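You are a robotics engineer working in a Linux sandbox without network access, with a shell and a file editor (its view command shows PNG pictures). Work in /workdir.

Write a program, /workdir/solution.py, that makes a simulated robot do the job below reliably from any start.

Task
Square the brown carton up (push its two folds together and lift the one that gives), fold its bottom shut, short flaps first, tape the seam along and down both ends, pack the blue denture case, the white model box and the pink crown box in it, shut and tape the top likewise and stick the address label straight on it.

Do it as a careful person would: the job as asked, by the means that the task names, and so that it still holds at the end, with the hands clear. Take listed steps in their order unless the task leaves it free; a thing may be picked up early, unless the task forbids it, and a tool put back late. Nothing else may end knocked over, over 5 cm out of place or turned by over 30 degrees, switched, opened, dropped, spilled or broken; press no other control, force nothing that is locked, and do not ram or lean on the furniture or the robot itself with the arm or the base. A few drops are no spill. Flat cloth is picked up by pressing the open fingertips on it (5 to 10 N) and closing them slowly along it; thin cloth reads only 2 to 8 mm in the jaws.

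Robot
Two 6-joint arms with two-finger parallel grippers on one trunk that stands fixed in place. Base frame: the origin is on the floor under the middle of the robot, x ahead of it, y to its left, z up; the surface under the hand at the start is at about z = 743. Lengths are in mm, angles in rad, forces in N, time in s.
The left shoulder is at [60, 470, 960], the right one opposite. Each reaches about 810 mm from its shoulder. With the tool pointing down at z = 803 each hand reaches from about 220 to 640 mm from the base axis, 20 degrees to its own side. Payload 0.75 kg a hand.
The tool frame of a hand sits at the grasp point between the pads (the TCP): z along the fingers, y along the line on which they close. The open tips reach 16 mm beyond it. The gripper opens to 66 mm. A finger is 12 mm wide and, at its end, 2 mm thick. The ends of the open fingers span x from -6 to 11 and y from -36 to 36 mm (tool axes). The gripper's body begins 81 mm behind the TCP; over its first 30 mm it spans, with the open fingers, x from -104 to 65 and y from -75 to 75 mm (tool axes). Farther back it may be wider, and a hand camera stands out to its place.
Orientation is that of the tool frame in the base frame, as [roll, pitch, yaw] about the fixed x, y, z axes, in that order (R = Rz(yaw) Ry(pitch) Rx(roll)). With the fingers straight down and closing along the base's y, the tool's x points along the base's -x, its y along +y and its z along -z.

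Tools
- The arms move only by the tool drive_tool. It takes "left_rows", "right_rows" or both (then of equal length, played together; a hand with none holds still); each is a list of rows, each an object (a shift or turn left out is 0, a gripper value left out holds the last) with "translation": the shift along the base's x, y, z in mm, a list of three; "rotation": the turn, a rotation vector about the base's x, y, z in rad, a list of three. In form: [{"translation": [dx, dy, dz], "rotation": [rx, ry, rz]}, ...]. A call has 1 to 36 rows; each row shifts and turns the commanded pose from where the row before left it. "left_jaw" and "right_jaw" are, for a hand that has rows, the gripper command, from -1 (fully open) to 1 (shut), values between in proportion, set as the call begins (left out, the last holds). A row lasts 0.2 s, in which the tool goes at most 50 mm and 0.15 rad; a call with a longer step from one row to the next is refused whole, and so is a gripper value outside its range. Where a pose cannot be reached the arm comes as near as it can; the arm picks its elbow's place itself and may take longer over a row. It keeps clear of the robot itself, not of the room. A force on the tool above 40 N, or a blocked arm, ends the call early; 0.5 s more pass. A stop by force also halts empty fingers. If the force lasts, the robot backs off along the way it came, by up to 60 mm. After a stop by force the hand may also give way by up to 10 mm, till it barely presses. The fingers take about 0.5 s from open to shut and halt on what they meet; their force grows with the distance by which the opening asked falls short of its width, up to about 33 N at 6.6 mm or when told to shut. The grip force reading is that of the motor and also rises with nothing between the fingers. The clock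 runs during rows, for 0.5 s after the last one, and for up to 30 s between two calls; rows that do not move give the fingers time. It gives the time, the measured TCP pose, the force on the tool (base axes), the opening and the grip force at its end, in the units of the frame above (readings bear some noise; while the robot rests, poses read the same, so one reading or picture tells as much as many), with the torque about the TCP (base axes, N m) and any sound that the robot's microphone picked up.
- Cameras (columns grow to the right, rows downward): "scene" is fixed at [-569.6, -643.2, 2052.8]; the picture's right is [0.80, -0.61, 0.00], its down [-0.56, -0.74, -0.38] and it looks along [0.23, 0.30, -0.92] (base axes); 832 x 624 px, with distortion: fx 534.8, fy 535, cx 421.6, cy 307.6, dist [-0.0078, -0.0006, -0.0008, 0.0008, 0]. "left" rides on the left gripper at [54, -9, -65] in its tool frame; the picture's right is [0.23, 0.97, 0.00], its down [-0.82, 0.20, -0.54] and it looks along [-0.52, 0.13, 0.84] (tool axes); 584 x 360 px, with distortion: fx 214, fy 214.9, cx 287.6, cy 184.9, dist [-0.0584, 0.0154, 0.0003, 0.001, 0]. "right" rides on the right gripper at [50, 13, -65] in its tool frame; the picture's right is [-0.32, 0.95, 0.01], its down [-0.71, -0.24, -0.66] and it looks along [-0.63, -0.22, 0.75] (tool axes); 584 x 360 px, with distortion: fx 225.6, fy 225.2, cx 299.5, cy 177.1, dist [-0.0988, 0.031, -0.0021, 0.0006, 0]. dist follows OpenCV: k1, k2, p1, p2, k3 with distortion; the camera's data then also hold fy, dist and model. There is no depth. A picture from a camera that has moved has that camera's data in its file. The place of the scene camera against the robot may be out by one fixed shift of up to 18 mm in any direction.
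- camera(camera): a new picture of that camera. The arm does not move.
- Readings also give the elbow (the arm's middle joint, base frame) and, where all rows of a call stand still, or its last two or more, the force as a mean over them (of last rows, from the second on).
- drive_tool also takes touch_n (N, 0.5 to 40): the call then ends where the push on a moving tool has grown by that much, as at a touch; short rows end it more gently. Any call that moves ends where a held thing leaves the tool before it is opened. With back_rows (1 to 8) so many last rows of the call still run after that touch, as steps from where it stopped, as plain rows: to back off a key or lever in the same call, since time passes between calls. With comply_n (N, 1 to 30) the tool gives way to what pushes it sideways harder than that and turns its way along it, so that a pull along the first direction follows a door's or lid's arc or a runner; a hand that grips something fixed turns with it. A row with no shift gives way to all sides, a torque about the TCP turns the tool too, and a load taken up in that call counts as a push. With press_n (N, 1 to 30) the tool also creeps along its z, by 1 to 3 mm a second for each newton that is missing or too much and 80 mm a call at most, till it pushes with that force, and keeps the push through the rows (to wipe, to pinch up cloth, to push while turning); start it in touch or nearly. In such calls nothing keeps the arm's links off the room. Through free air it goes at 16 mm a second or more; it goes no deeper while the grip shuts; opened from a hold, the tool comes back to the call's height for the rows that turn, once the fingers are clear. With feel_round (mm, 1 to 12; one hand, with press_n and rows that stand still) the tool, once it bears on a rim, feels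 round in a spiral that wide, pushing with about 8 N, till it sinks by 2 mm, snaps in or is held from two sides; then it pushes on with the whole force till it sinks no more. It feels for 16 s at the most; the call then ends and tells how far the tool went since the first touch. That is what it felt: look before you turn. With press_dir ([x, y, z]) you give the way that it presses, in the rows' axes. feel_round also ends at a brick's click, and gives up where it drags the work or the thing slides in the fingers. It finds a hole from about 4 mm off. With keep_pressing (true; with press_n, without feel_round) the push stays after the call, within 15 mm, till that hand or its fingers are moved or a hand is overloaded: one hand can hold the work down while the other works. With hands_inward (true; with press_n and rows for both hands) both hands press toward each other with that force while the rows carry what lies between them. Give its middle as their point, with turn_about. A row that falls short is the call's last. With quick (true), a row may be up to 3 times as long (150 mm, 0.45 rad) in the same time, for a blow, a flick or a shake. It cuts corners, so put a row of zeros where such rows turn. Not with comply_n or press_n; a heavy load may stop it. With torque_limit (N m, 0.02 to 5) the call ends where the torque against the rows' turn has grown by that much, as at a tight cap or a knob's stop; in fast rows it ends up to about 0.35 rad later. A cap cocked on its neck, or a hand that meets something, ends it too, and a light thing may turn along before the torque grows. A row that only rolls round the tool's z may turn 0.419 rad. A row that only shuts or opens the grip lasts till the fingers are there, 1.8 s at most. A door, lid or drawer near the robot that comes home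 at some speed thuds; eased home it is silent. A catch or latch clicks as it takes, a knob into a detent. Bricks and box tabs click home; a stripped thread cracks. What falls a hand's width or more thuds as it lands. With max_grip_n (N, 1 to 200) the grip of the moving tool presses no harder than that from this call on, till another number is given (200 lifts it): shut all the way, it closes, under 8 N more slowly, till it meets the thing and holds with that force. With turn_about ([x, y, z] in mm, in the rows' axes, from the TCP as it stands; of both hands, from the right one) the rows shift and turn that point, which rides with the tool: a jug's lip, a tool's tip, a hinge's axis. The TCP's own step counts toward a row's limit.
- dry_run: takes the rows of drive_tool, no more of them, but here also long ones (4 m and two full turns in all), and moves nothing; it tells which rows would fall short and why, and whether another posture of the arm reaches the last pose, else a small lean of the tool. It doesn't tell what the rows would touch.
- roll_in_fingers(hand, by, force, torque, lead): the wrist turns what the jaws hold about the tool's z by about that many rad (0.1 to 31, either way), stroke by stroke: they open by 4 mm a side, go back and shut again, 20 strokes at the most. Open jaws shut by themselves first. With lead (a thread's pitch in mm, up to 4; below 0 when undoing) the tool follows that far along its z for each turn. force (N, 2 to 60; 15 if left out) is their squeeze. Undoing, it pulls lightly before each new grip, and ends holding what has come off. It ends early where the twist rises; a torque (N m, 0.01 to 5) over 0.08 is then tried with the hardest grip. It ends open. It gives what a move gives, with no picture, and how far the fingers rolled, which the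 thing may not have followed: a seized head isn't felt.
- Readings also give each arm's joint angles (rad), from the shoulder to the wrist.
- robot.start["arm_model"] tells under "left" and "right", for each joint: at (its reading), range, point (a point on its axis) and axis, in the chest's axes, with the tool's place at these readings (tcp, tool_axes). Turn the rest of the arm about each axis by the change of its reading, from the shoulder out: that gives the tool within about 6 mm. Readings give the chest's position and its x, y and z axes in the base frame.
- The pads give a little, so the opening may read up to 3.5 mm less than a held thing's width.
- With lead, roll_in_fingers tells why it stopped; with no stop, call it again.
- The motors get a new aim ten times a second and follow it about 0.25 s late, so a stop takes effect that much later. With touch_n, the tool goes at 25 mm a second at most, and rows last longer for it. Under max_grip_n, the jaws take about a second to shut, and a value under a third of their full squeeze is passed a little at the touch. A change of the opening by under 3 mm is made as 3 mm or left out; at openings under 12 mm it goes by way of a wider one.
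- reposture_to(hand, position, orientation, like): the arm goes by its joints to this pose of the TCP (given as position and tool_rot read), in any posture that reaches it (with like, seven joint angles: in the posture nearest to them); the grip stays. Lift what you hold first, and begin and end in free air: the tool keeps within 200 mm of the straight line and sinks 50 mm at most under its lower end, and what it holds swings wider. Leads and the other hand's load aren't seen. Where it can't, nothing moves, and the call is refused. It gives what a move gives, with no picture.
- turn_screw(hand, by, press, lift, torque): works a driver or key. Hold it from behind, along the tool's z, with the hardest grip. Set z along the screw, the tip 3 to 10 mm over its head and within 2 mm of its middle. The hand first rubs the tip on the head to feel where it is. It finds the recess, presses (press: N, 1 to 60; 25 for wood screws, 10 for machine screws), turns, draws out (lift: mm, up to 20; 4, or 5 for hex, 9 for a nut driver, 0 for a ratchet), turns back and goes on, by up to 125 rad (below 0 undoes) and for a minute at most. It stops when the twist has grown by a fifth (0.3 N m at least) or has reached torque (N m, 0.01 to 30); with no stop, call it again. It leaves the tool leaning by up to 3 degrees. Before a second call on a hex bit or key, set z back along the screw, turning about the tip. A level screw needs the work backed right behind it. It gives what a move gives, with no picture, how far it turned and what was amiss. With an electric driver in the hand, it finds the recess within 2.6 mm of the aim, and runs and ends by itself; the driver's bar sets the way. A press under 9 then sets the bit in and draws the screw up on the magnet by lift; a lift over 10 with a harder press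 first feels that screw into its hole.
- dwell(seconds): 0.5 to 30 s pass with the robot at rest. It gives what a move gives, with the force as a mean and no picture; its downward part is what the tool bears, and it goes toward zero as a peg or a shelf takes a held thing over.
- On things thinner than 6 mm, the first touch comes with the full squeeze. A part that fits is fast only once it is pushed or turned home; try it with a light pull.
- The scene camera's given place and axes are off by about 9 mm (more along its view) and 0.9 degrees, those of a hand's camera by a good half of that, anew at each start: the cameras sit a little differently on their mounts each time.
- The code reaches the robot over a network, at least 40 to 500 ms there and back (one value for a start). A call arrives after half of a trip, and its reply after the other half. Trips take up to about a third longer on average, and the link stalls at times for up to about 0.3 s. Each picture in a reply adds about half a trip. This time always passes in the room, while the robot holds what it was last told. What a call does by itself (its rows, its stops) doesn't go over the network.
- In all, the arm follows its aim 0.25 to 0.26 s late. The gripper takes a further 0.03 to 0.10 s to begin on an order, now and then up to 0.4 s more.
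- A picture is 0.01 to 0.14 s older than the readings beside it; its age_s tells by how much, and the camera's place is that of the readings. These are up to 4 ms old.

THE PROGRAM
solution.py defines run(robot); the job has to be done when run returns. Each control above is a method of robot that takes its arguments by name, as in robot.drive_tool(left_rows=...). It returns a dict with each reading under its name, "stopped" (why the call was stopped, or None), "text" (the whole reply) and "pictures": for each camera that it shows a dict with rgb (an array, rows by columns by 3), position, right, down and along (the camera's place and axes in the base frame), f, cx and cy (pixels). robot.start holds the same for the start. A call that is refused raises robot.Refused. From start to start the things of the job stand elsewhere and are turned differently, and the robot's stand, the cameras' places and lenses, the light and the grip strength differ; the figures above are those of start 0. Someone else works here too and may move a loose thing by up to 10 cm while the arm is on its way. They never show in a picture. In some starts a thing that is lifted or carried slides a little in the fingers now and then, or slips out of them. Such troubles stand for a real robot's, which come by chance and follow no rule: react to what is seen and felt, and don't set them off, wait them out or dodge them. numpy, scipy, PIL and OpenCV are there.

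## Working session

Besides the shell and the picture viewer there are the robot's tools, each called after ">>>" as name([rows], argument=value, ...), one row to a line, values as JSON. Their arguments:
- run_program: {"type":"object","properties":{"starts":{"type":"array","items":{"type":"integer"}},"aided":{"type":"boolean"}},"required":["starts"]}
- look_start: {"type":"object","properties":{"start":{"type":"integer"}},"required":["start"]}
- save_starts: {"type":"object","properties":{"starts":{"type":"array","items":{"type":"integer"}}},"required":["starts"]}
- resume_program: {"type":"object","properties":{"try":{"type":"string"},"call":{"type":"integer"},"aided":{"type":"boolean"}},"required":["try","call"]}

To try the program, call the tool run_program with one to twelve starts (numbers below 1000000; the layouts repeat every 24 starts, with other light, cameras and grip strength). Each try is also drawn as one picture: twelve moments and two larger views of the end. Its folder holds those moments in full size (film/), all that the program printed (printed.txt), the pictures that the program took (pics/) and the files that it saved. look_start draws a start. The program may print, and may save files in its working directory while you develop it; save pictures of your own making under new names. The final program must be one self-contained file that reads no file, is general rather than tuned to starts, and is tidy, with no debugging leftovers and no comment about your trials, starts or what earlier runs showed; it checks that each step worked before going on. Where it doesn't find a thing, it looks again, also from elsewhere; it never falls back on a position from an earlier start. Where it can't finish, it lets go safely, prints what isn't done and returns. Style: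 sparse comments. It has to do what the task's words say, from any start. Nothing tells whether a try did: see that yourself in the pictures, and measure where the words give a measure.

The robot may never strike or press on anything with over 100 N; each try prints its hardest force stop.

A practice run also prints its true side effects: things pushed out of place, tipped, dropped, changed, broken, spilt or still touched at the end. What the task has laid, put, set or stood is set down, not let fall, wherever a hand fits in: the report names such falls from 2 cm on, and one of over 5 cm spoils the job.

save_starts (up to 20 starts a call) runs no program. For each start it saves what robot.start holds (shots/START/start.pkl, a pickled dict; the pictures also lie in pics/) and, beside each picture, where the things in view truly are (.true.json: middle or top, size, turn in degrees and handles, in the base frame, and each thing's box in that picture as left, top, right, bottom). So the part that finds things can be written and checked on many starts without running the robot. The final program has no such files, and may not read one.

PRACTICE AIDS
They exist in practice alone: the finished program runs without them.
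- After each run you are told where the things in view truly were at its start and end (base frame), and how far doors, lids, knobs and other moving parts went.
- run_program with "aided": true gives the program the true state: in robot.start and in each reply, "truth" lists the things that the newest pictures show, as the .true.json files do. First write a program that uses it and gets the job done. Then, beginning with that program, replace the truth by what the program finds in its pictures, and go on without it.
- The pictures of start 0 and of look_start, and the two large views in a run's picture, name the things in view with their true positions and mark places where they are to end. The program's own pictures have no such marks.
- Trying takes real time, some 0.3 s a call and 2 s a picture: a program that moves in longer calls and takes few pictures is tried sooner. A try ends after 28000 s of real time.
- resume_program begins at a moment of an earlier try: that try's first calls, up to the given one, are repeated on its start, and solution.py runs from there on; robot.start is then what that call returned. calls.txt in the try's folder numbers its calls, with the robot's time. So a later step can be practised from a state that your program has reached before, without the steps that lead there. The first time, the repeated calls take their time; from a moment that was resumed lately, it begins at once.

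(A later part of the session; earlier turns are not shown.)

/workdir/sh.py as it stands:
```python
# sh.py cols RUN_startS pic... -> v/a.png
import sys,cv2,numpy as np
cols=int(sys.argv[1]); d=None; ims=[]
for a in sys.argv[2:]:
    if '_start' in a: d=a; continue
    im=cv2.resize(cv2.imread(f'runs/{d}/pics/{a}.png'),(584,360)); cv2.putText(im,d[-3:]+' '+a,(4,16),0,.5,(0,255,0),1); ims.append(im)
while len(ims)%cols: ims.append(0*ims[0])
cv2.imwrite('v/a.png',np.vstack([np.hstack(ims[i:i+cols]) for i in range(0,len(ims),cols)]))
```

View /workdir/v/a.png

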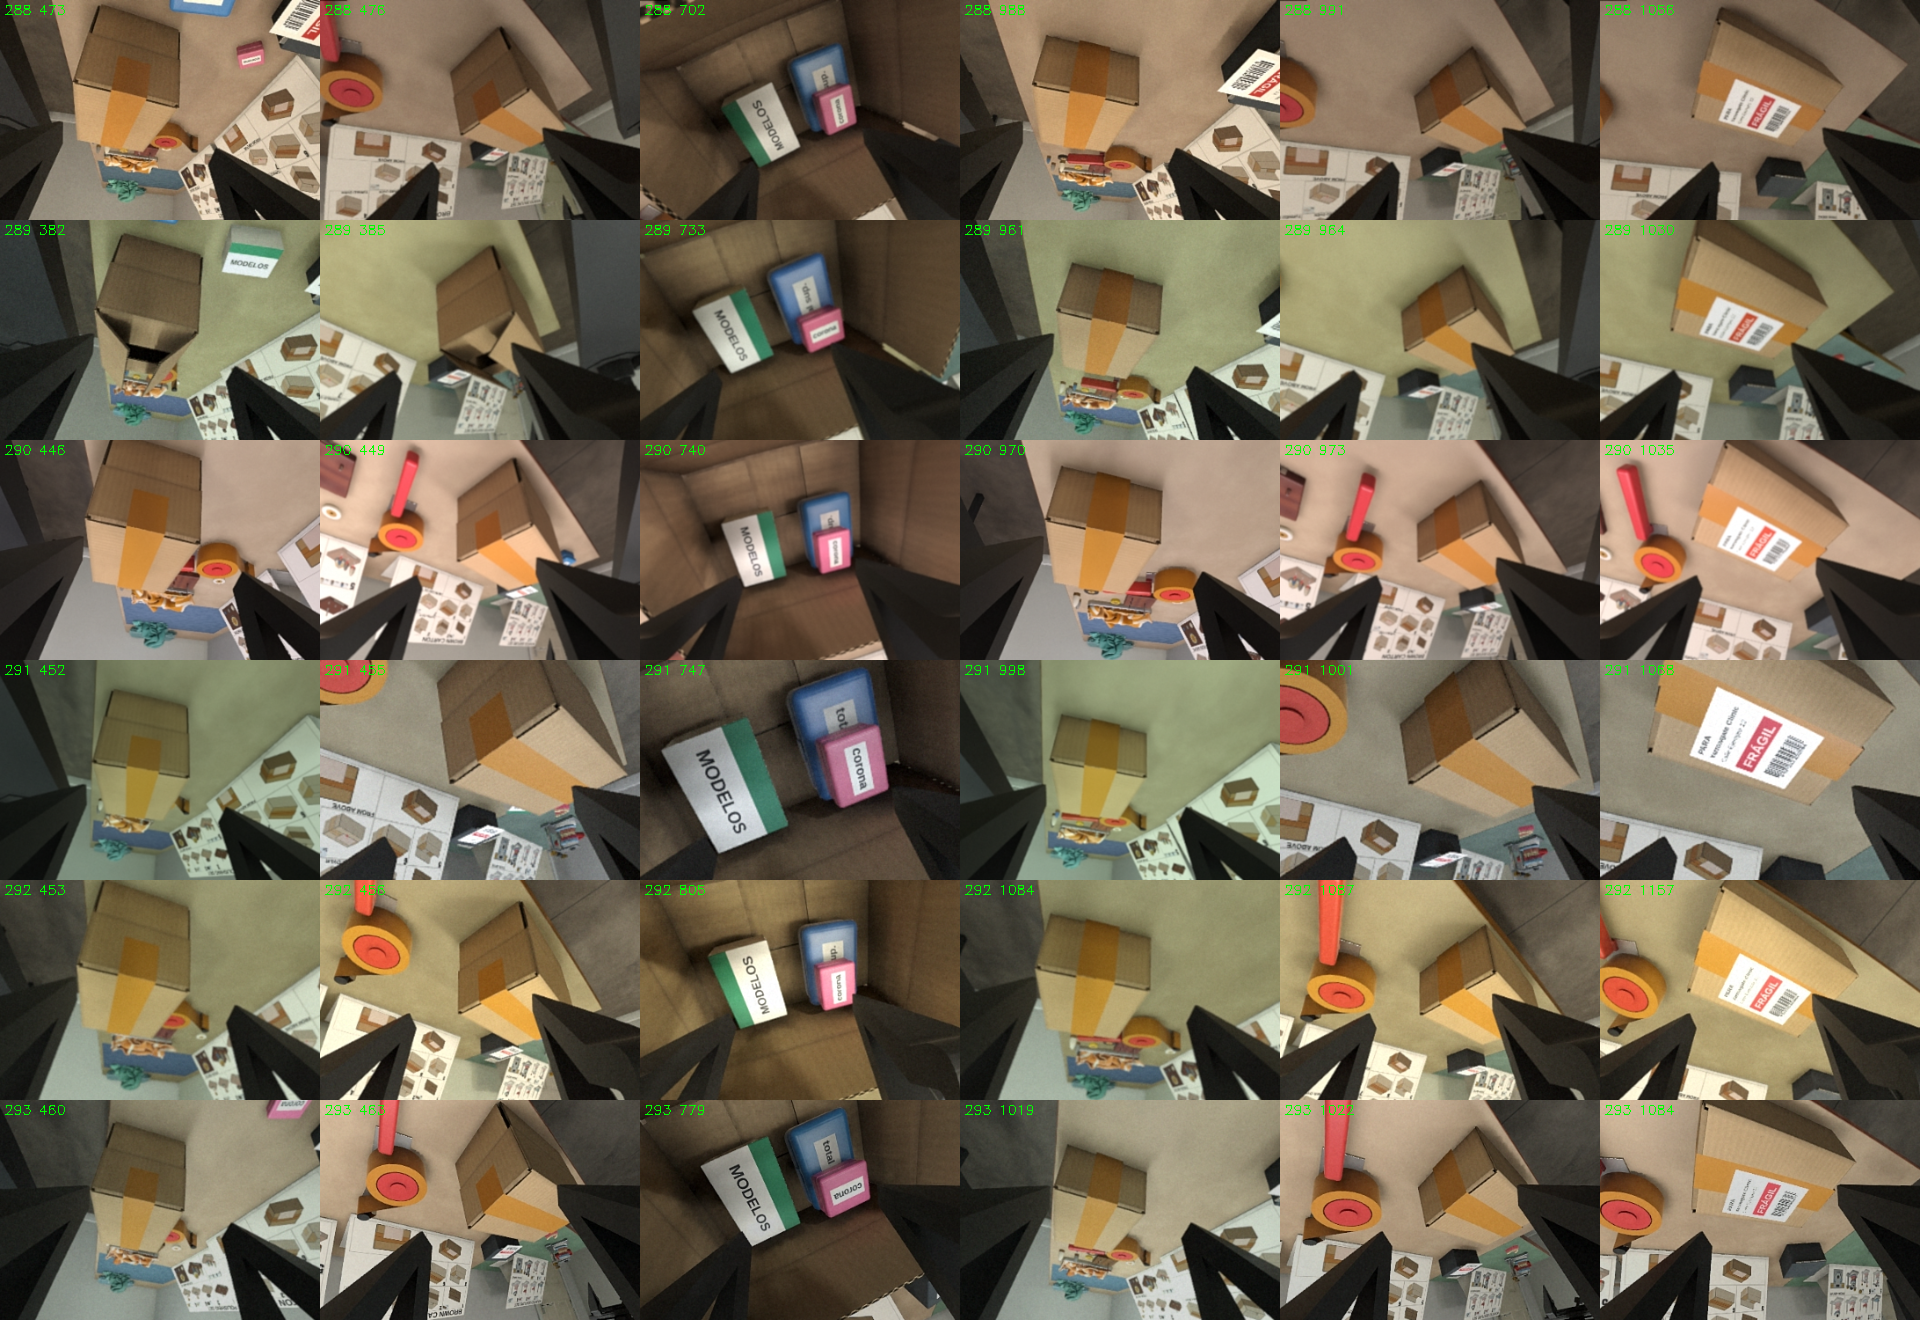

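```bash
cd /workdir && export OMP_NUM_THREADS=1 && ls runs/110_start289/pics | grep png | grep -E '^(4|5)[0-9][0-9]_' | tr '\n' ' '; python3 sh.py 3 110_start284 628_left 631_left 666_right 669_right 706_left 725_left 728_left 765_right 768_right 780_left 801_left 804_left; cat runs/110_start293/printed.txt; grep -n -i -E "stop|force" runs/110_start284/calls.txt | head; grep -n -i -E "stop|force" runs/110_start293/calls.txt | head; sed -n 1,5p runs/110_start284/calls.txt
```

```text
415_left.png 418_left.png 422_left.png 425_left.png 447_left.png 450_left.png 453_left.png 457_left.png 460_left.png 467_left.png 470_left.png 474_left.png 477_left.png 501_left.png 504_left.png 510_left.png 514_left.png 520_left.png 523_left.png 541_right.png 544_right.png 548_left.png 549_right.png 552_left.png 555_right.png 582_left.png 583_right.png 587_left.png 588_right.png Setback: stopped in row 3 (left hand): the force on the tool passed its limit at 48 N (the readings are from after the stop); the commanded pose is now the measured one.
1 5.1 s drive_tool
2 6.1 s reposture_to
3 11.0 s drive_tool
4 12.0 s reposture_to
5 13.3 s dwell
```

View /workdir/v/a.png

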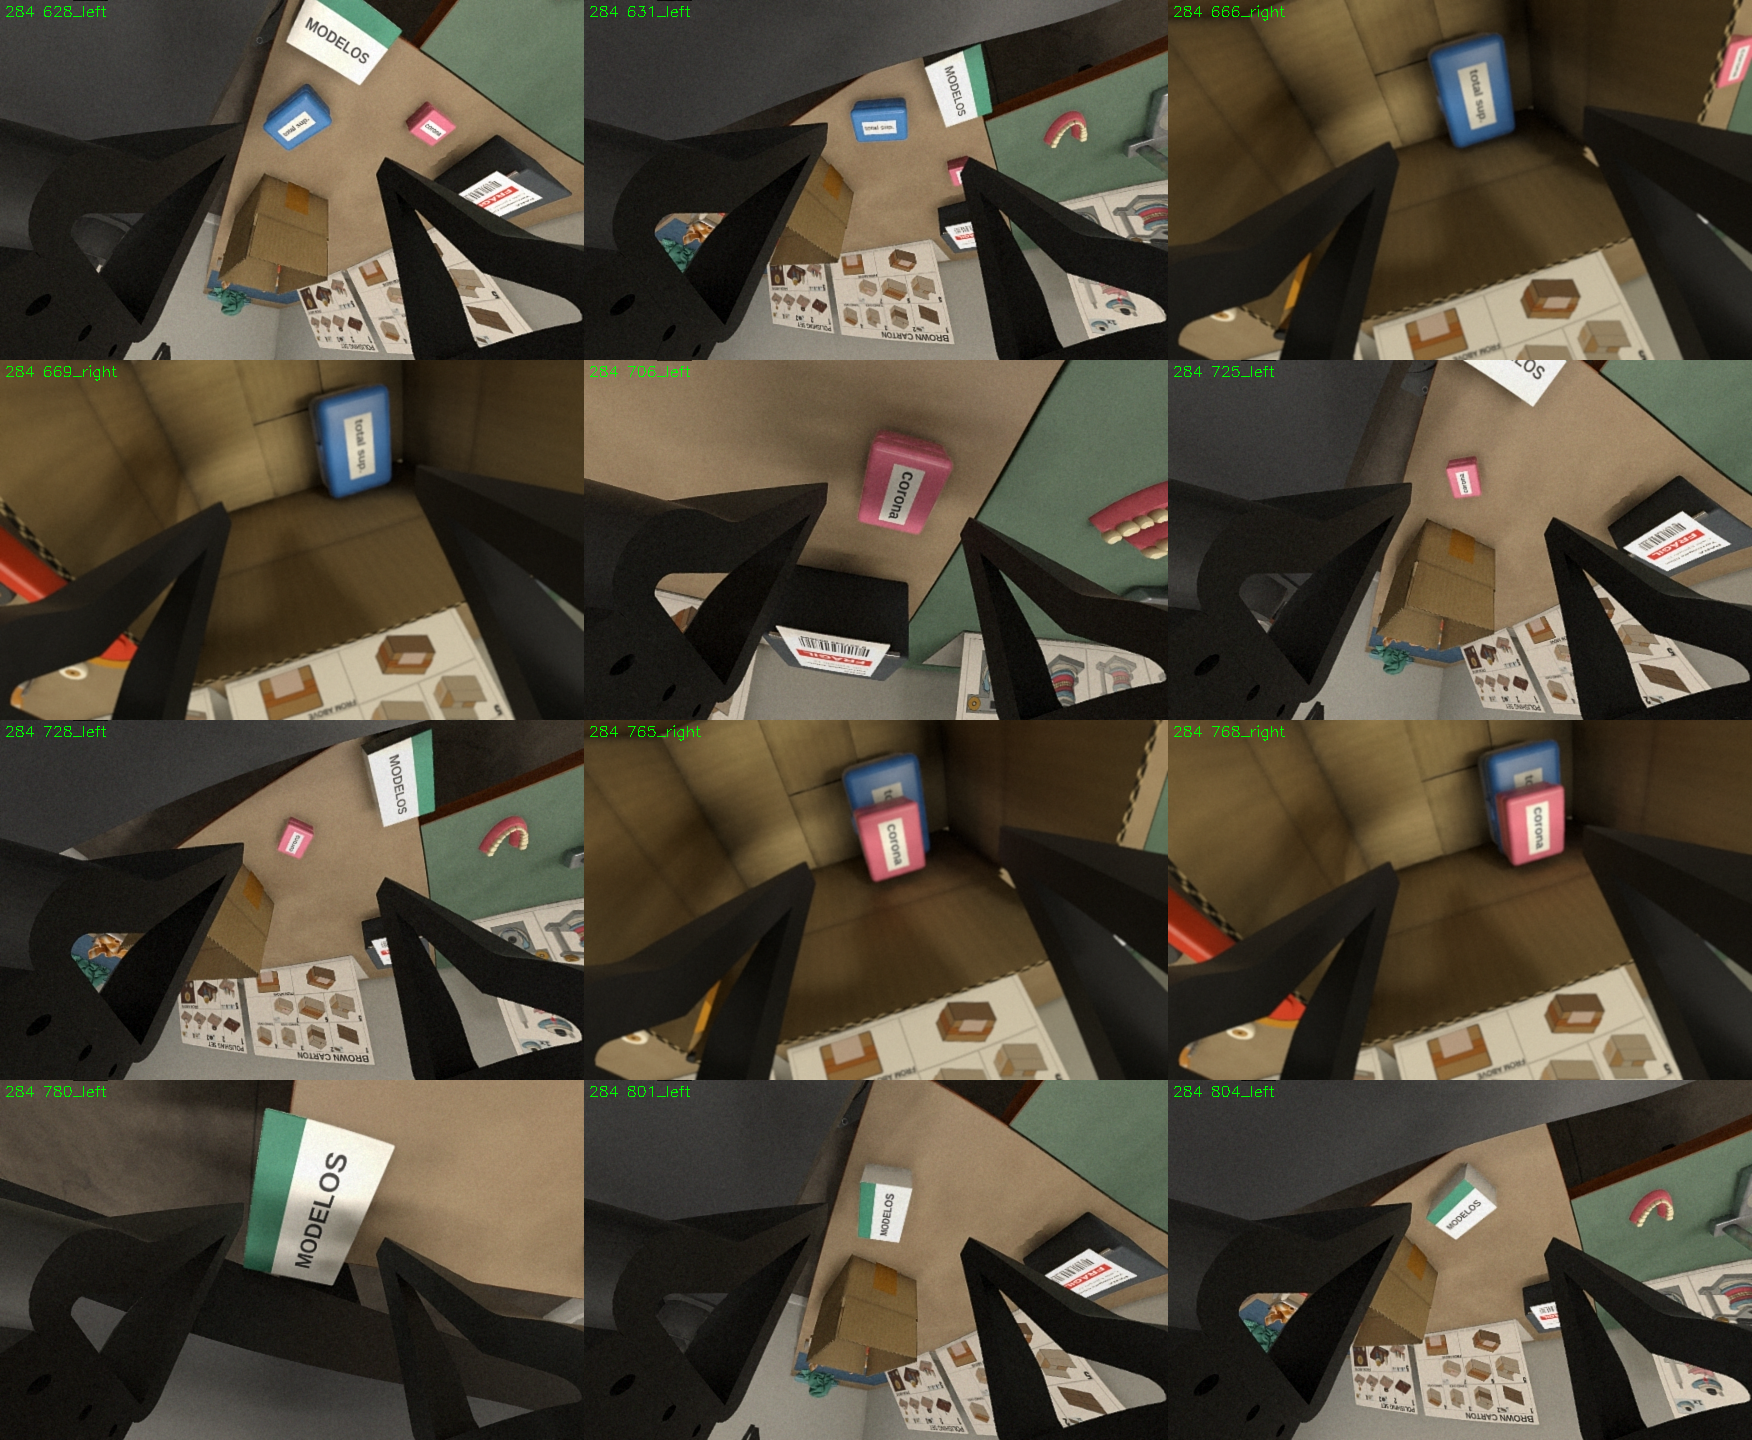

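```bash
cd /workdir && export OMP_NUM_THREADS=1 && python3 sh.py 3 110_start284 808_left 809_right 820_right 853_left 854_right 875_right 905_left 906_right 930_right 110_start289 541_right 544_right 548_left; ls runs/110_start284 runs/110_start284/film; cat src/z_dev.py
```

```text
runs/110_start284:
calls.txt
film
film.png
pics
printed.txt
solution.py

runs/110_start284/film:
00_0s.png
01_48s.png
02_109s.png
03_174s.png
04_312s.png
05_484s.png
06_746s.png
07_925s.png
08_1143s.png
09_1417s.png
10_1842s.png
11_2265s.png
import pickle, time, os, sys, traceback
np.set_printoptions(precision=1, suppress=True, linewidth=170)
class Spy:
    def __init__(s, robot, n=0, T=None):
        s.r = robot; s.start = robot.start; s.Refused = robot.Refused; s.n = n; s.T = T or {}; s.now = {}; s.fresh = set(); s.t0 = time.time()
        s.note(robot.start); s.last = robot.start; s.file = open('log.txt', 'w')
    def note(s, o):
        if o.get('truth') is not None:
            s.now = {t['name']: t for t in o['truth']}; s.T.update(s.now); s.fresh |= set(s.now)
    def log(s, *a): print('#%d' % s.n, *a, file=s.file, flush=True)
    def __getattr__(s, name):
        if name.startswith('__'): raise AttributeError(name)
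        def f(**kw):
            s.n += 1
            try: o = getattr(s.r, name)(**kw)
            except s.Refused as e:
                s.log('REFUSED', name, e); raise
            s.note(o)
            if name in ('drive_tool', 'reposture_to'):
                s.last = o; s.fresh = set()
                extra = [l for l in o['text'].split('\n') if l and not l.startswith(('left_', 'right_', 'left joints', 'right joints', 'chest', 'time', 'stops so far'))]
                if extra: s.log('  ', ' | '.join(extra)[:200])
            return o
        return f
    def state(s):
        out = []
        for n, t in s.now.items():
            if 'carton' in n and 'leaflet' not in n and 'inside' not in n and t.get('size', [0])[0] < 250:
                n = ''.join('k' if w == 'back' else w[0] for w in n.split()[2:] if w != 'flap') or 'C'
                if n in ('kw', 'rw') or abs(t.get('now', 9)) < 2: continue
                out.append('%s=%d' % (n, t['now']) if 'now' in t else '%s=%s y%d t%d' % (n, [int(v) for v in t['centre']], t['yaw'], t['tilt']))
        return ' '.join(sorted(out))
class Pk(pickle.Pickler):
    def persistent_id(s, o):
        if isinstance(o, type) and globals().get(o.__name__) is o and o is not Rotation: return o.__name__
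        if isinstance(o, Spy): return '@robot'
class Un(pickle.Unpickler):
    def persistent_load(s, n): return globals().get('spy') if n == '@robot' else globals()[n]
def dump(o, name):
    with open(name, 'wb') as f: Pk(f, 4).dump(o)
def undump(name):
    o = Un(open(name, 'rb')).load(); job = o[0] if isinstance(o, tuple) else o
    if isinstance(job, Job) and not hasattr(job, 'gun_home'):
        job.gun_home, job.in_hand = job.gun.x, None; job.packed = {b: vec(39 * s, 0, 0) for b, s in getattr(job, 'packed', {}).items()}
        for a in job.arms: a.least_width = -1
        for b, (s, r, p, d) in zip(job.boxes, (((83,57,38),8,(.625,.425,0),(3,4,2)),((78,54,46),0,(1,.3,.35),0),((45,37,25),4.5,(.74,.415,0),(0,1,2)))):
            b.size, b.radius, b.patch, b.tumbled, b.upright = vec(*s), r, p, False, True; b.x[4:] += d
    if isinstance(job, Job) and job.gun.x is not None and len(job.gun.x) == 4:
        job.gun.x = vec(*job.gun.x, 0, 0); job.gun_home = job.gun.x if job.gun_home is None else vec(*job.gun_home[:4], 0, 0)
        if hasattr(job, 'held'): job.held.x = job.held.x - vec(0, 0, 4 * ('x' in job.held.__dict__), 0, 0, 0)
    if isinstance(job, Job):
        for a in job.arms: a.__dict__.setdefault('adrift', False)
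    return o
def trace(*a):
    if 'spy' not in globals(): return print(*a)
    if a[0] == 'bare': a = ('bare', *['%d..%d' % (g[0], g[-1]) for g in np.split(a[1], np.flatnonzero(np.diff(a[1]) > 4) + 1) if len(g)])
    spy.log('>', *a)
    if a[0] == 'FAILED': print(spy.n, *a)
View.__getstate__ = lambda s: {k: v for k, v in s.__dict__.items() if k not in ('tone', 'lines', 'features')}
def instrument():
    acc, pic = Bench.accept, Bench.pictures
    def accept(s, thing, x, score):
        if s.space is not None or score < .5: trace('see', thing.name.split()[0], ' '.join('%.0f' % v for v in x), '%.2f' % score, spy.state() if thing is s.carton else [(t['centre'], t['yaw']) for n, t in spy.now.items() if n.endswith(thing.name)])
        return acc(s, thing, x, score)
    def pictures(s, *arms):
        v = pic(s, *arms); spy.now = {k: spy.T[k] for k in spy.fresh}
        if s.space is not None: dump((s, v, spy.now), 'v%d.pkl' % spy.n)
        return v
    note0 = Rig.note; map0 = Bench.map_table
    Bench.map_table = lambda s, views: (dump((s, views, spy.T, None), 'views.pkl'), map0(s, views))
    def note(s, reply, moved):
        goals = {a: a.goal for a in moved}; push = {a: a.push for a in moved}; ok = note0(s, reply, moved)
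        if moved and s.space is not None:
            C = frame(s.carton.x) if s.carton.lying else s.carton.rim; I = lambda v: ','.join('%.0f' % k for k in v)
            at = [f for f in traceback.extract_stack() if f.name not in Rig.__dict__ and f.name[0] != '<'][-1]
            spy.log('%s:%d' % (at.name, at.lineno), *['%s tip %s lag %s push %s F %s w%.0f' % (a.name[0].upper(), I(C.inv() @ (a.pose @ (2.5, 0, 16))), I(C.R.T @ (goals[a].p - a.pose.p)), I(C.R.T @ push[a]), I(C.R.T @ a.force), a.width) for a in moved])
        return ok
    Bench.accept, Bench.pictures, Rig.note = accept, pictures, note
    guide0 = Taping.guide
    def guide(s, rim, stops, *a, **k):
        heard = guide0(s, rim, stops, *a, **k)
        g, w = spy.now.get('red tape gun'), spy.now.get('brown carton') or spy.T.get('brown carton')
        if g and w and stops[-1] is not SHOWN:
            n = rz(w['yaw'])[:, 1]; n = n * np.sign(n @ rim.R[:, 1]); mid = vec(*w['centre']); mid = mid - n * 72 * np.sign((mid - rim.p) @ n)
            c, h = (vec(*g['centre']) - mid) @ n, (vec(*g['handles'][0]) - mid) @ n
            model = s.carton.rim.inv() @ (s.right.pose @ s.held.grip(s.held.x).inv())
            e = np.cross(n, UP); cx, hx = (vec(*g['centre']) - mid) @ e, (vec(*g['handles'][0]) - mid) @ e
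            a = np.arctan2(cx - hx, g['handles'][0][2] - g['centre'][2]) + np.arctan2(17, 93)
            heard_ = 'x %.0f z %.0f ' % (cx + 143 * np.sin(a) + 53 * np.cos(a), g['centre'][2] - w['centre'][2] - 45.5 - 143 * np.cos(a) + 53 * np.sin(a))
            spy.log('> roller', np.round(stops[-1]).astype(int), 'aim %.0f model %.0f true y %.0f tilt %d w %.1f' % ((s.carton.rim.inv() @ rim.p)[1], model.p[1], c + (c - h) * 1.54, g['tilt'], s.right.width), true_grip(s)[5:14], heard_, heard[7:])
        return heard
    Taping.guide = guide
def dev(robot, steps, state=None):
    global spy
    spy = Spy(robot); instrument()
    if state: job, spy.n, spy.T = undump('/workdir/runs/%s.pkl' % state)
    else: job = Job(spy)
    for step in steps.split():
        try: eval('job.' + step + '()' * ('(' not in step))
        except Failed as e: trace('FAILED', step, e, [f.name + ':%d' % f.lineno for f in traceback.extract_tb(e.__traceback__)[2:]]); dump((job, spy.n, spy.T), 'fail.pkl'); break
        dump((job, spy.n, spy.T), '%d.pkl' % spy.n); trace('==', step, 'cpu %.0f' % time.process_time())
    return job
def true_grip(job):
    t = spy.now.get('red tape gun') if 'spy' in globals() else None
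    if not t: return ''
    c, h = job.right.pose.inv() @ vec(*t['centre']), job.right.pose.inv() @ vec(*t['handles'][0]); d = c - h
    return 'true swing %.0f pry %.0f h %s' % (deg(np.arctan2(d[2], -d[0])), deg(np.arcsin(d[1] / norm(d)) - np.arctan2(17, 93)), h.round())
```

View /workdir/v/a.png

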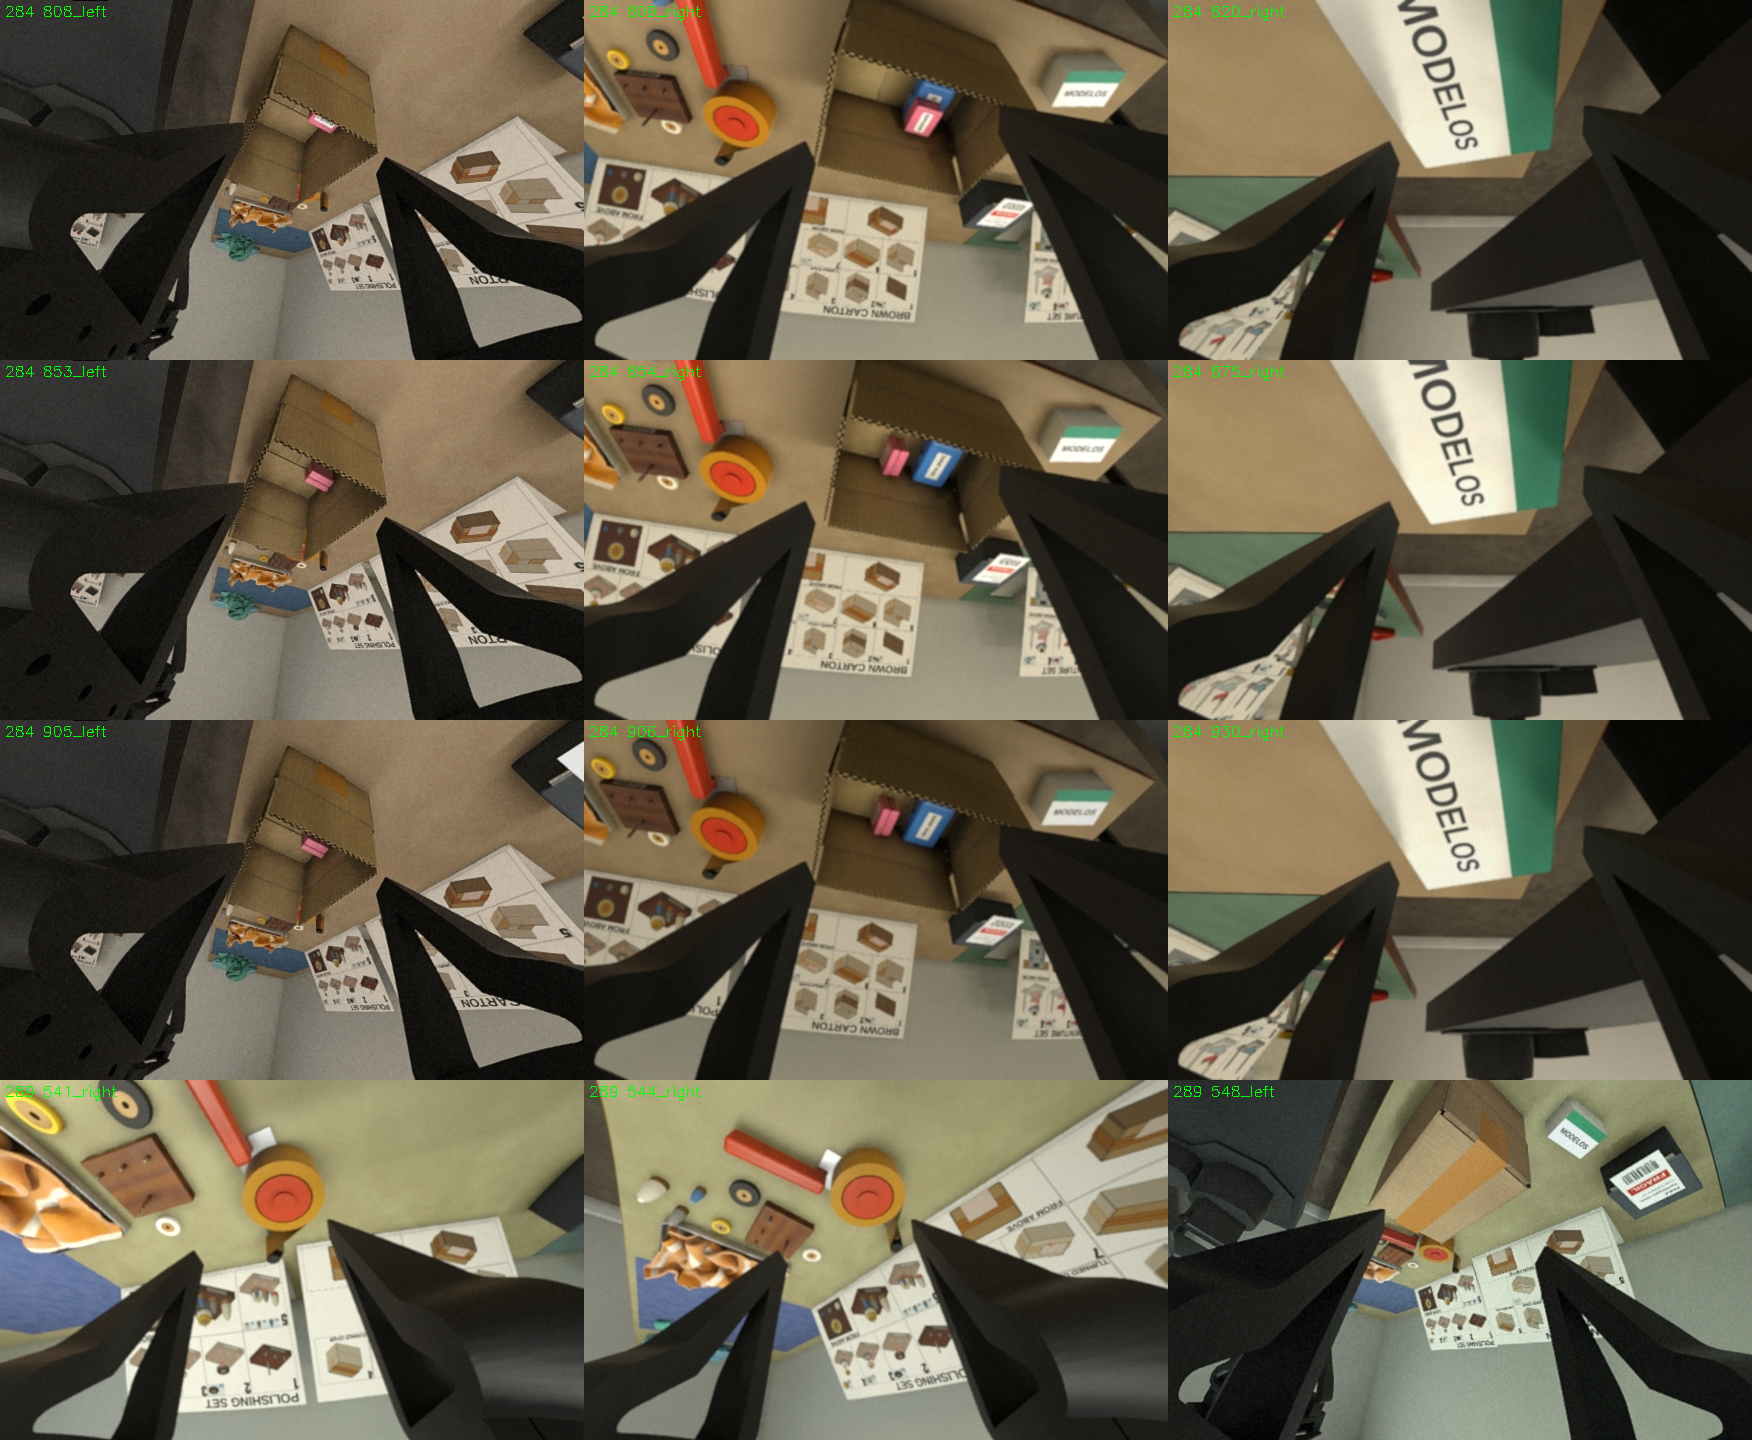

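```bash
cd /workdir && cat src/y_job.py src/b_arm.py
```

```text
# ---------------------------------------------------------------- the job

class Job(Squaring, Folding, Taping, Packing, Labelling):
    def work_margin(self, rim):
        return min([self.gun_room(rim) - 15] + [self.margin(ways, 'carton') for ways in self.folding_ways(rim)]
                   + [self.margin(ways, 'carton', self.gun.name) for ways in self.taping_ways(rim)])

    def clear_space(self):
        """Moves aside a box that leaves the carton no spot within easy reach of both hands."""
        margin = lambda spot: min(self.work_margin(spot.raised(HEIGHT + FLAP)), self.standing_room(spot) - 20,
                                  self.landing_room(spot, 34), self.lifting_margin(self.carton.turned(spot), spot) + 10)
        for _ in range(3):
            boxes = {box.name: self.things.pop(box.name) for box in self.boxes}
            best, cleared = choose(self.work_spots(), margin, 18, 30)
            self.things.update(boxes)
            if choose(self.work_spots(), margin, 13, 30)[1] >= min(cleared - 5, 13):
                return
            wanted = [Block(best @ Pose(10 * EY), (LENGTH + 100, WIDTH + 20, 200))]
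            box = choose(sorted(self.boxes, key=lambda b: wanted[0].distance(b.x[:3])), lambda b: self.plan_fetching(b)[0][0], 4)[0]
            taker = min(self.arms, key=lambda arm: distance(arm, box.x[:3]))
            if not self.attempt(lambda: self.move_box(box, taker, wanted, lambda spot: wanted[0].distance(spot.p) - 70)):
                self.recover(box)

    def turn(self, spots, later):
        for gap, play in zip((CLAMP, 26, 46, CLAMP), (18, 45, 70, 70)):
            if self.carton.x[4] > SKEW and self.carton.lying:
                self.square()
            self.slide_for(self.turning_spots, lambda spot: 3 * self.lifting_margin(self.carton, spot), (play, 0))
            if self.turn_over(spots(), later, gap):
                return
        raise Failed('the carton does not turn over')

    def stand_on_top(self):
        self.turn(self.work_spots, lambda spot: self.work_margin(spot.raised(HEIGHT + FLAP)) / 2)

    def lay_on_side(self):
        self.turn(lambda: self.turning_spots(flaps=45), lambda spot: self.plan_turn(self.carton.turned(spot), spot)[1])

    def stand_upright(self):
        def later(spot):
            upright = self.carton.turned(spot)
            return min(self.fetching_margin(box, upright.blocks(upright.x)) - unhindered[box] + 10 for box in self.boxes)

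        unhindered = {box: self.fetching_margin(box, []) for box in self.boxes}
        self.turn(self.packing_spots, later)

    def keep_in_reach(self):
        """Slides the carton to where both hands can fold, tape and label it."""
        def margin(spot):
            rim = spot.raised(self.carton.rim.p[2] - self.floor)
            return min(self.work_margin(rim), 2 * self.plan_label(rim)[1] + 2 if self.packed else 99)
        self.slide_for(self.work_spots, margin, (6, 2, 0))

    def take_gun(self):
        if self.gun.tumbled:
            self.find_gun()
        self.keep_in_reach()
        super().take_gun()

    def finish(self):
        """Puts down what the hands still hold and takes them clear."""
        if len(self.right.load) and not self.in_hand:
            self.put_gun_away()
        for box in self.boxes:
            self.put_back(box)
        for arm in self.arms:
            self.attempt(lambda: self.station(arm))
        self.attempt(lambda: self.jaws(dict.fromkeys(self.free_arms(), OPEN)))


def run(robot):
    job = Job(robot)
    stages = [('find the things', job.survey), ('square the carton up', job.clear_space, job.square),
              ('fold the bottom shut', job.stand_on_top, job.keep_in_reach, job.fold_flaps), ('tape the bottom', job.tape),
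              ('pack the three things', job.lay_on_side, job.stand_upright, job.pack),
              ('fold the top shut', job.keep_in_reach, job.fold_flaps), ('tape the top', job.tape),
              ('stick the label on', job.stick_label)]
    try:
        while stages:
            for step in stages[0][1:]:
                step()
            del stages[0]
    except (Failed, robot.Refused) as trouble:
        print(f'Stopped: {trouble}. Not done: {", ".join(stage[0] for stage in stages)}.')
    job.finish()
# ---------------------------------------------------------------- arms

UPPER, FORE, HAND, KINK = 305.85, 300.0, 199.7, 0.196
Q_MIN = vec(-3.05, -1.81, 0.33, -3.05, -1.83, -3.05)
Q_MAX = vec(3.05, 1.22, 3.0, 3.05, 2.19, 3.05)
FRICTION = rad([0.2, 0.65, 0.48, 0.15, 0.12, 0.3])
STIFFNESS = vec(55, 265, 227, 100, 150, 15) * 1000
SHOULDER, OPEN = vec(60, 470, 960), 66.0
CAMERA = vec(52, 0, -65)
FINGER = vec((2, 2, 11, 5), (1, 4, 0, 8), (-1, 7, -15, 12), (-12, 11, -35, 13), (6, 11, -35, 13), (-20, 13, -55, 14),
             (8, 13, -55, 14))
PALM = vec(*[(-7, y, -86, 21) for y in range(-56, 57, 28)], (0, 0, -115, 26), (0, 0, -148, 42), (0, 0, -200, 33),
           (52, 0, -78, 18), (-88, 0, -113, 28), (-50, 0, -118, 14))
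NO_LOAD = np.zeros((0, 4))
STAND = span((-200, -600, 0), (187, 600, 845))


class Arm:
    """One arm. Poses and joints are true ones: the readings plus the calibrated joint offsets."""

    def __init__(self, name, reading):
        self.name = name
        self.side = 1 if name == 'left' else -1
        self.shoulder = SHOULDER * (1, self.side, 1)
        self.signs = vec(-self.side, 1, 1, -self.side, 1, -self.side)
        self.offset, self.seat, self.eye = np.zeros(6), NONE, Pose()
        self.gap = OPEN
        self.unload()
        self.read(reading)
        self.sight = reading['pictures'][name]['along'] @ self.raw.R
        self.restart()

    def unload(self):
        self.load, self.weight, self.least_width = NO_LOAD, 0, -1

    def adjust(self, offset, seat, eye):
        shift = seat - self.seat
        self.shoulder, self.raw, self.aim = self.shoulder + shift, self.raw.shifted(shift), self.aim.shifted(shift)
        self.goal_q = self.goal_q + offset - self.offset
        self.offset, self.seat, self.eye = offset, seat, eye

    def chain(self, q):
        a = deg(q)
        base = rz(a[0])
        elbow = self.shoulder + base @ vec(np.sin(q[1] + KINK), 0, np.cos(q[1] + KINK)) * UPPER
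        fore = base @ ry(a[1] + a[2]) @ rz(a[3])
        wrist = elbow + fore[:, 2] * FORE
        R = fore @ ry(a[4]) @ rz(a[5])
        points = np.array([self.shoulder, self.shoulder, elbow, wrist, wrist, wrist])
        hinges = np.array([UP, base[:, 1], base[:, 1], fore[:, 2], fore[:, 1], R[:, 2]])
        return Pose(wrist + R[:, 2] * HAND, R), points, hinges

    def fk(self, q):
        return self.chain(q)[0]

    def ik(self, pose, near=None):
        w = pose.p - pose.R[:, 2] * HAND - self.shoulder
        c = (w @ w - UPPER ** 2 - FORE ** 2) / (2 * UPPER * FORE)
        bend = np.arccos(min(max(c, -1), 1)) - max(c - 1, 0)
        lean = np.arctan2(np.hypot(w[0], w[1]), w[2]) - np.arctan2(FORE * np.sin(bend), UPPER + FORE * np.cos(bend))
        waist = np.arctan2(w[1], w[0])
        M = (rz(deg(waist)) @ ry(deg(lean + bend))).T @ pose.R
        both = [vec(waist, lean - KINK, bend + KINK, np.arctan2(s * M[1, 2], s * M[0, 2]),
                    s * np.arccos(min(max(M[2, 2], -1), 1)), np.arctan2(s * M[2, 1], -s * M[2, 0])) for s in (1, -1)]
        if near is None:
            return both
        return min((near + wrap(q - near) for q in both), key=lambda q: norm(q - near))

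    def room(self, q):
        """The least distance of a joint from its limit, of the arm from full stretch, or of the hand from the forearm."""
        folded = max(1.85 - abs(q[4]), np.cos(q[5]) * np.sign(q[4]) + 0.5)
        stretched = 0.76 * (q[2] - KINK) * abs(q[2] - KINK) - 0.05
        return min(np.delete(q - self.offset - Q_MIN, 2).min(), (Q_MAX - q + self.offset).min(), stretched, folded)

    def balls(self, q, gap=None):
        pose, points, _ = self.chain(q)
        finger = FINGER + vec(0, (max(self.gap, self.width) if gap is None else gap) / 2, 0, 0)
        upper = points[1] + np.arange(4)[:, None] / 4 * (points[2] - points[1])
        fore = points[2] + np.arange(8)[:, None] / 7 * (points[3] - points[2])
        return np.vstack([carried(pose, np.vstack([finger, finger * vec(1, -1, 1, 1), PALM, self.load])),
                          np.column_stack([np.vstack([upper, fore]), np.full(12, 33)])])

    def gaps(self, postures, things, gap=None):
        """The clearance from the things, and from the stand as the robot's own guard reckons it."""
        commanded = np.array([self.balls(q - self.offset, gap)[:2 * len(FINGER) + len(PALM)] for q in postures])
        return np.minimum(clearance([self.balls(q, gap) for q in postures], things),
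                          clearance(commanded - (*self.seat, 0), [STAND]) + 3)

    def plan(self, poses, things=(), gap=None):
        """The better way through the poses: its margin (mm) to things, limits and wrist flips, and its postures."""
        poses = filled(poses)
        allowed = [2.5 * a.angle_to(b) + norm(b.p - a.p) / 150 for a, b in zip(poses, poses[1:])]
        found = []
        for q in self.ik(poses[0]):
            track = [q]
            for pose in poses[1:]:
                track.append(self.ik(pose, track[-1]))
            flip = (abs(np.diff(track, axis=0))[:, 3] - allowed).max(initial=0)
            bent = min(p[4] * np.sign(q[4]) for p in track) if allowed else 1
            margin = min(100 * min(map(self.room, track)), 40 - 60 * flip, 150 * bent - 10)
            found.append((min(margin, 25) - norm(q - self.goal_q), margin, track))
        _, margin, track = max(found, key=lambda f: f[0])
        if margin <= 0:
            return margin - 100, track
        if things:
            margin = min(margin, self.gaps(track, things, gap).min())
        return margin, track

    def sag(self, q):
        pose, points, hinges = self.chain(q)
        hand = pose.R[:, 2] - 0.12 * pose.R[:, 0]
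        fore = hand + hinges[3]
        levers = np.array([hand, fore + 2.4 * unit(points[2] - points[1]), fore, hand, hand, hand])
        return rad(vec(0, 0.42, 0.42, 0.47, 0.2, 0.6)) * (np.cross(UP, levers) * hinges).sum(1)

    def give(self, q, force):
        pose, points, hinges = self.chain(q)
        return np.cross(hinges, pose.p - points) @ force / STIFFNESS

    def spring(self, q, force):
        return self.fk(q + self.give(q, force)).p - self.fk(q).p

    def read(self, reading):
        get = lambda key: np.array(reading[f'{self.name}_{key}'], float)
        self.raw = Pose(get('position') + self.seat, Rotation.from_euler('xyz', get('tool_rot')).as_matrix())
        self.raw_q = np.delete(get('joint angles'), 2) * self.signs
        self.force, self.width = get('wrist_force'), float(get('grip_width'))

    @property
    def q(self):
        return self.raw_q + self.offset

    @property
    def pose(self):
        return self.fk(self.q) @ self.fk(self.raw_q).inv() @ self.raw

    @property
    def goal(self):
        return self.fk(self.goal_q)

    @property
    def lag(self):
        return self.goal.p - self.pose.p

    def restart(self):
        """Takes the arm's place as its goal. While it is adrift, the robot's commanded pose is only a guess."""
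        self.aim, self.goal_q, self.adrift = self.fk(self.raw_q - self.sag(self.q)), self.q, True
        self.way, self.trim, self.push = np.zeros(6), np.zeros(6), NONE

    def want(self, q, push):
        """The command that brings the joints to q, with allowance for sag, friction and the wanted push."""
        step = q - self.goal_q
        self.way = np.clip(self.way + (step + self.give(q, push - self.push)) / rad(0.15), -1, 1)
        self.trim *= np.exp(-norm(step[:3]) / 0.6)
        self.goal_q, self.push = q, push
        extra = self.way * FRICTION + self.trim + self.give(q, push + UP * self.weight) - self.sag(q)
        return np.clip(q - self.offset + extra, Q_MIN - 0.02, Q_MAX + 0.02)

    def row(self, q, push):
        aim = self.fk(self.want(q, push))
        shift, spin = aim.p - self.aim.p, turn_of(aim.R @ self.aim.R.T)
        part = min(1, 49.5 / max(norm(shift), 1e-9), 0.148 / max(norm(spin), 1e-9))
        self.aim = self.aim.toward(aim, part)
        return {'translation': (shift * part).tolist(), 'rotation': (spin * part).tolist()}

    def correct(self):
        miss = self.goal_q - self.q
        far = abs(miss) > rad(vec(0.07, 0.07, 0.1, 0.15, 0.15, 0.4))
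        way = np.where(far, np.sign(miss), self.way)
        self.trim += np.where(far, np.clip(miss, -0.05, 0.05), 0) - 0.15 * (way - self.way) * FRICTION
        self.way = way


def between(a, b, fine=1.0):
    """Postures from a (left out) to b, a row apart."""
    d = abs(b - a)
    rows = int(fine * max(d @ vec(600, 600, 450, 150, 200, 0) / 55, d.sum() / 0.2, d.max() / 0.12)) + 1
    return list(np.linspace(a, b, rows + 1)[1:])


class Rig:
    """Moves the two arms and keeps them clear of the known things."""

    def __init__(self, robot):
        self.robot = robot
        self.left, self.right = self.arms = [Arm(name, robot.start) for name in ('left', 'right')]
        self.stopped, self.heard = None, ''
        self.things = {'stand': [STAND]}

    def other(self, arm):
        return self.right if arm is self.left else self.left

    def free_arms(self):
        return [arm for arm in self.arms if not len(arm.load)]

    def around(self, *but):
        return [thing for name, things in self.things.items() if name not in but for thing in things]

    def obstacles(self, arm):
        other = self.other(arm)
        return self.around() + [other.balls(other.q) * (1, 1, 1, 1.6)]

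    def play(self, tracks, pushes=None, gaps=None, hold=0, **options):
        """Runs the arms along lists of postures. Tells whether they got through."""
        pushes, gaps = pushes or {}, gaps or {}
        arms = [a for a in self.arms if a in tracks or a in gaps or a in pushes]
        rows = max([len(t) for t in tracks.values()] + [1]) + hold
        for arm, gap in gaps.items():
            arm.gap = gap
            options[arm.name + '_jaw'] = float(np.clip(1 - 2 * gap / OPEN, -1, 1))
        before = {a: a.push for a in arms}
        for first in range(0, rows, 36):
            for arm in arms:
                track = tracks.get(arm) or [arm.goal_q]
                change = pushes.get(arm, before[arm]) - before[arm]
                options[arm.name + '_rows'] = [
                    arm.row(track[min(i, len(track) - 1)], before[arm] + change * min(1, (i + 1) / min(3, rows)))
                    for i in range(first, min(first + 36, rows))]
            if not self.note(self.robot.drive_tool(**options), arms):
                return False
        return True

    def note(self, reply, moved):
        short = [arm for arm in moved if f'{arm.name} hand out of reach' in reply['text']]
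        self.stopped = reply['stopped'] or ('out of reach' if short else None)
        self.heard += ''.join(line for line in reply['text'].splitlines() if line.startswith('heard'))
        for arm in self.arms:
            arm.read(reply)
        for arm in self.arms if reply['stopped'] else short:
            arm.restart()
        for arm in self.arms:
            if arm.width < arm.least_width:
                arm.unload()
                raise Failed(f'a thing has slipped out of the {arm.name} hand')
        return not self.stopped

    def move(self, ways, step=35, spin=0.11, tries=3, **options):
        """Takes each arm along straight lines through its poses, in step with the other."""
        ways = {a: [a.goal] + (w if isinstance(w, list) else [w]) for a, w in ways.items()}
        tracks = {a: [] for a in ways}
        for leg in range(1, max(map(len, ways.values()), default=0)):
            ends = {a: w[leg - 1:leg + 1] for a, w in ways.items() if leg < len(w)}
            rows = max(a.steps_to(b, step, spin) for a, b in ends.values())
            for (arm, (a, b)), i in itertools.product(ends.items(), range(rows)):
                last = (tracks[arm] or [arm.goal_q])[-1]
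                q = arm.ik(a.toward(b, (i + 1) / rows), last)
                if arm.room(q) < min(-0.04, arm.room(last)):
                    raise Failed(f'the {arm.name} arm does not reach {b.p.round()}')
                tracks[arm].append(q)
        if self.play(tracks, **options):
            return
        if 'left the tool' not in self.stopped or not tries:
            raise Failed(self.stopped)
        self.move({arm: way[-1] for arm, way in ways.items()}, step, spin, tries - 1, **options)

    def route(self, arm, goal):
        """A chain of postures to the goal that stays clear of the things and of the other arm."""
        things = self.obstacles(arm)
        ends = [arm.goal_q, goal]
        at_ends = arm.gaps(ends, things)

        def free(qs):
            need = np.minimum((at_ends - 3 + 40 * cdist(qs, ends)).min(1), 18)
            return (arm.gaps(qs, things) > need).all() and min(map(arm.room, qs)) > -0.1

        if free(between(*ends, 2)):
            return ends
        random = np.random.default_rng(0)
        nodes = [arm.ik(arm.fk(q).ahead(-back).raised(up), q)
                 for q in ends for back, up in ((0, 70), (0, 160), (70, 0), (70, 90))]
        nodes += [q - vec(0, up, 0, 0, 0, 0) for q in ends + [sum(ends) / 2] for up in (0.15, 0.4)]
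        for spread in (0, 0.25, 0.6):
            nodes += [q + spread * (random.normal(size=6) - vec(0, 1, 0, 0, 0, 0)) for q in np.linspace(*ends, 25) if spread]
            usable = ends + [q for q in nodes if free([q])]
            cost, sound = cdist(usable, usable, w=vec(4, 4, 3, 1, 1, 0.5)) + 0.2, set()
            while (before := shortest_path(cost, indices=0, return_predecessors=True)[1])[1] >= 0:
                chain = [1]
                while chain[0]:
                    chain.insert(0, before[chain[0]])
                for i, j in zip(chain, chain[1:]):
                    if (i, j) not in sound and not free(between(usable[i], usable[j], 2)):
                        cost[i, j] = cost[j, i] = np.inf
                        break
                    sound.add((i, j))
                else:
                    return [usable[i] for i in chain]
        raise Failed(f'no free way for the {arm.name} arm')

    def hop(self, arm, q, splits=3):
        """Takes the arm to a posture by its joints, which also works with a straight wrist or elbow."""
        start = arm.goal_q
        want = arm.want(q, NONE)
        aim = arm.fk(want)
        try:
            reply = self.robot.reposture_to(hand=arm.name, position=aim.p.tolist(),
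                                            orientation=Rotation.from_matrix(aim.R).as_euler('xyz').tolist(),
                                            like=np.insert(want * arm.signs, 2, 0).tolist())
        except self.robot.Refused:
            arm.goal_q = start
            if not splits:
                return self.play({arm: between(start, q)})
            return self.hop(arm, (start + q) / 2, splits - 1) and self.hop(arm, q, splits - 1)
        arm.aim, arm.adrift = aim, False
        return self.note(reply, [arm])

    def go(self, arm, goal, gap=None):
        """Takes an arm through free air to a posture."""
        gaps = {} if gap in (None, arm.gap) else {arm: gap}
        arm.gap = gaps.get(arm, arm.gap)
        for _ in range(3):
            chain = self.route(arm, goal)
            track = chain[:1] + [q for a, b in zip(chain, chain[1:]) for q in between(a, b)]
            for straight, group in itertools.groupby(zip(track, track[1:]), lambda s: any(abs(q[4]) < 0.2 or q[2] < 0.28 for q in s)):
                part = [b for _, b in group]
                if straight:
                    stops = [q for q in part[:-1] if any(np.allclose(q, c) for c in chain)] + part[-1:]
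                    through = (not gaps or self.jaws(gaps)) and all(self.hop(arm, q) for q in stops)
                else:
                    through = self.play({arm: part}, pushes={arm: NONE}, gaps=gaps, hold=3 * (bool(gaps) and len(part) < 4))
                gaps = {}
                if not through:
                    break
            if not self.stopped and (arm.adrift or norm(arm.lag) > 15):
                self.hop(arm, goal, 0)
            if norm(arm.pose.p - arm.fk(goal).p) < 25 and abs(arm.q - goal).max() < 0.8 and not self.stopped:
                return
        raise Failed(f'the {arm.name} arm was held up on its way')

    def reach(self, ways, gap=None):
        """Takes each arm to the first of its poses, in a posture that suits the others."""
        plans = {arm: arm.plan(poses) for arm, poses in ways.items()}
        for arm, (_, track) in plans.items():
            if min(map(arm.room, track)) < -0.03:
                raise Failed(f'the work is out of reach of the {arm.name} arm')
        for arm, (_, track) in plans.items():
            self.go(arm, track[0], gap)

    def lift(self, height, *arms):
        """Raises the hands, and draws them back where they would get out of reach."""
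        ways = {}
        for arm in arms or self.arms:
            options = [arm.goal.shifted(height * (UP + k * unit(arm.shoulder - arm.goal.p) * (1, 1, 0))) for k in (0, 0.3, 0.6)]
            options = [arm.ik(pose, arm.goal_q) for pose in options] + [arm.goal_q - vec(0, height / 400, 0, 0, 0, 0)]
            ways[arm] = arm.fk(max(options, key=lambda q: min(arm.room(q), q[4] * np.sign(arm.goal_q[4]) - 0.12, 0.03)))
        self.move(ways, 20, pushes=dict.fromkeys(ways, NONE))

    def back_off(self):
        """Stops pushing, parts empty fingers and raises the hands from wherever they have got to."""
        for arm in self.arms:
            arm.goal_q, arm.trim = arm.q, np.zeros(6)
        for arm in self.free_arms():
            arm.unload()
        self.play({}, pushes=dict.fromkeys(self.arms, NONE), hold=3, gaps={arm: max(arm.gap, 40) for arm in self.free_arms()})
        self.lift(110)

    def settle(self, *arms, within=1.2, tries=3):
        for _ in range(tries):
            off = [a for a in arms if norm(a.lag) > within or a.pose.angle_to(a.goal) > 0.01 * within]
            if not off:
                break
            for arm in off:
                arm.correct()
            self.play({a: [a.goal_q] for a in off})

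    def jaws(self, gaps, hold=3, **options):
        return self.play({}, gaps=gaps, hold=hold, **options)

    def press(self, pushes, hold=2):
        return self.play({}, pushes=pushes, hold=hold)

    def bear_down(self, most, *arms):
        """Presses harder until the hands are down at their goals."""
        for _ in range(3):
            high = [arm for arm in arms or self.arms if arm.lag[2] < -1 and arm.push[2] > -most]
            if high and not self.stopped:
                self.press({arm: vec(*arm.push[:2], max(arm.push[2] + arm.lag[2] / arm.spring(arm.goal_q, UP)[2], -most))
                            for arm in high}, 1)
```

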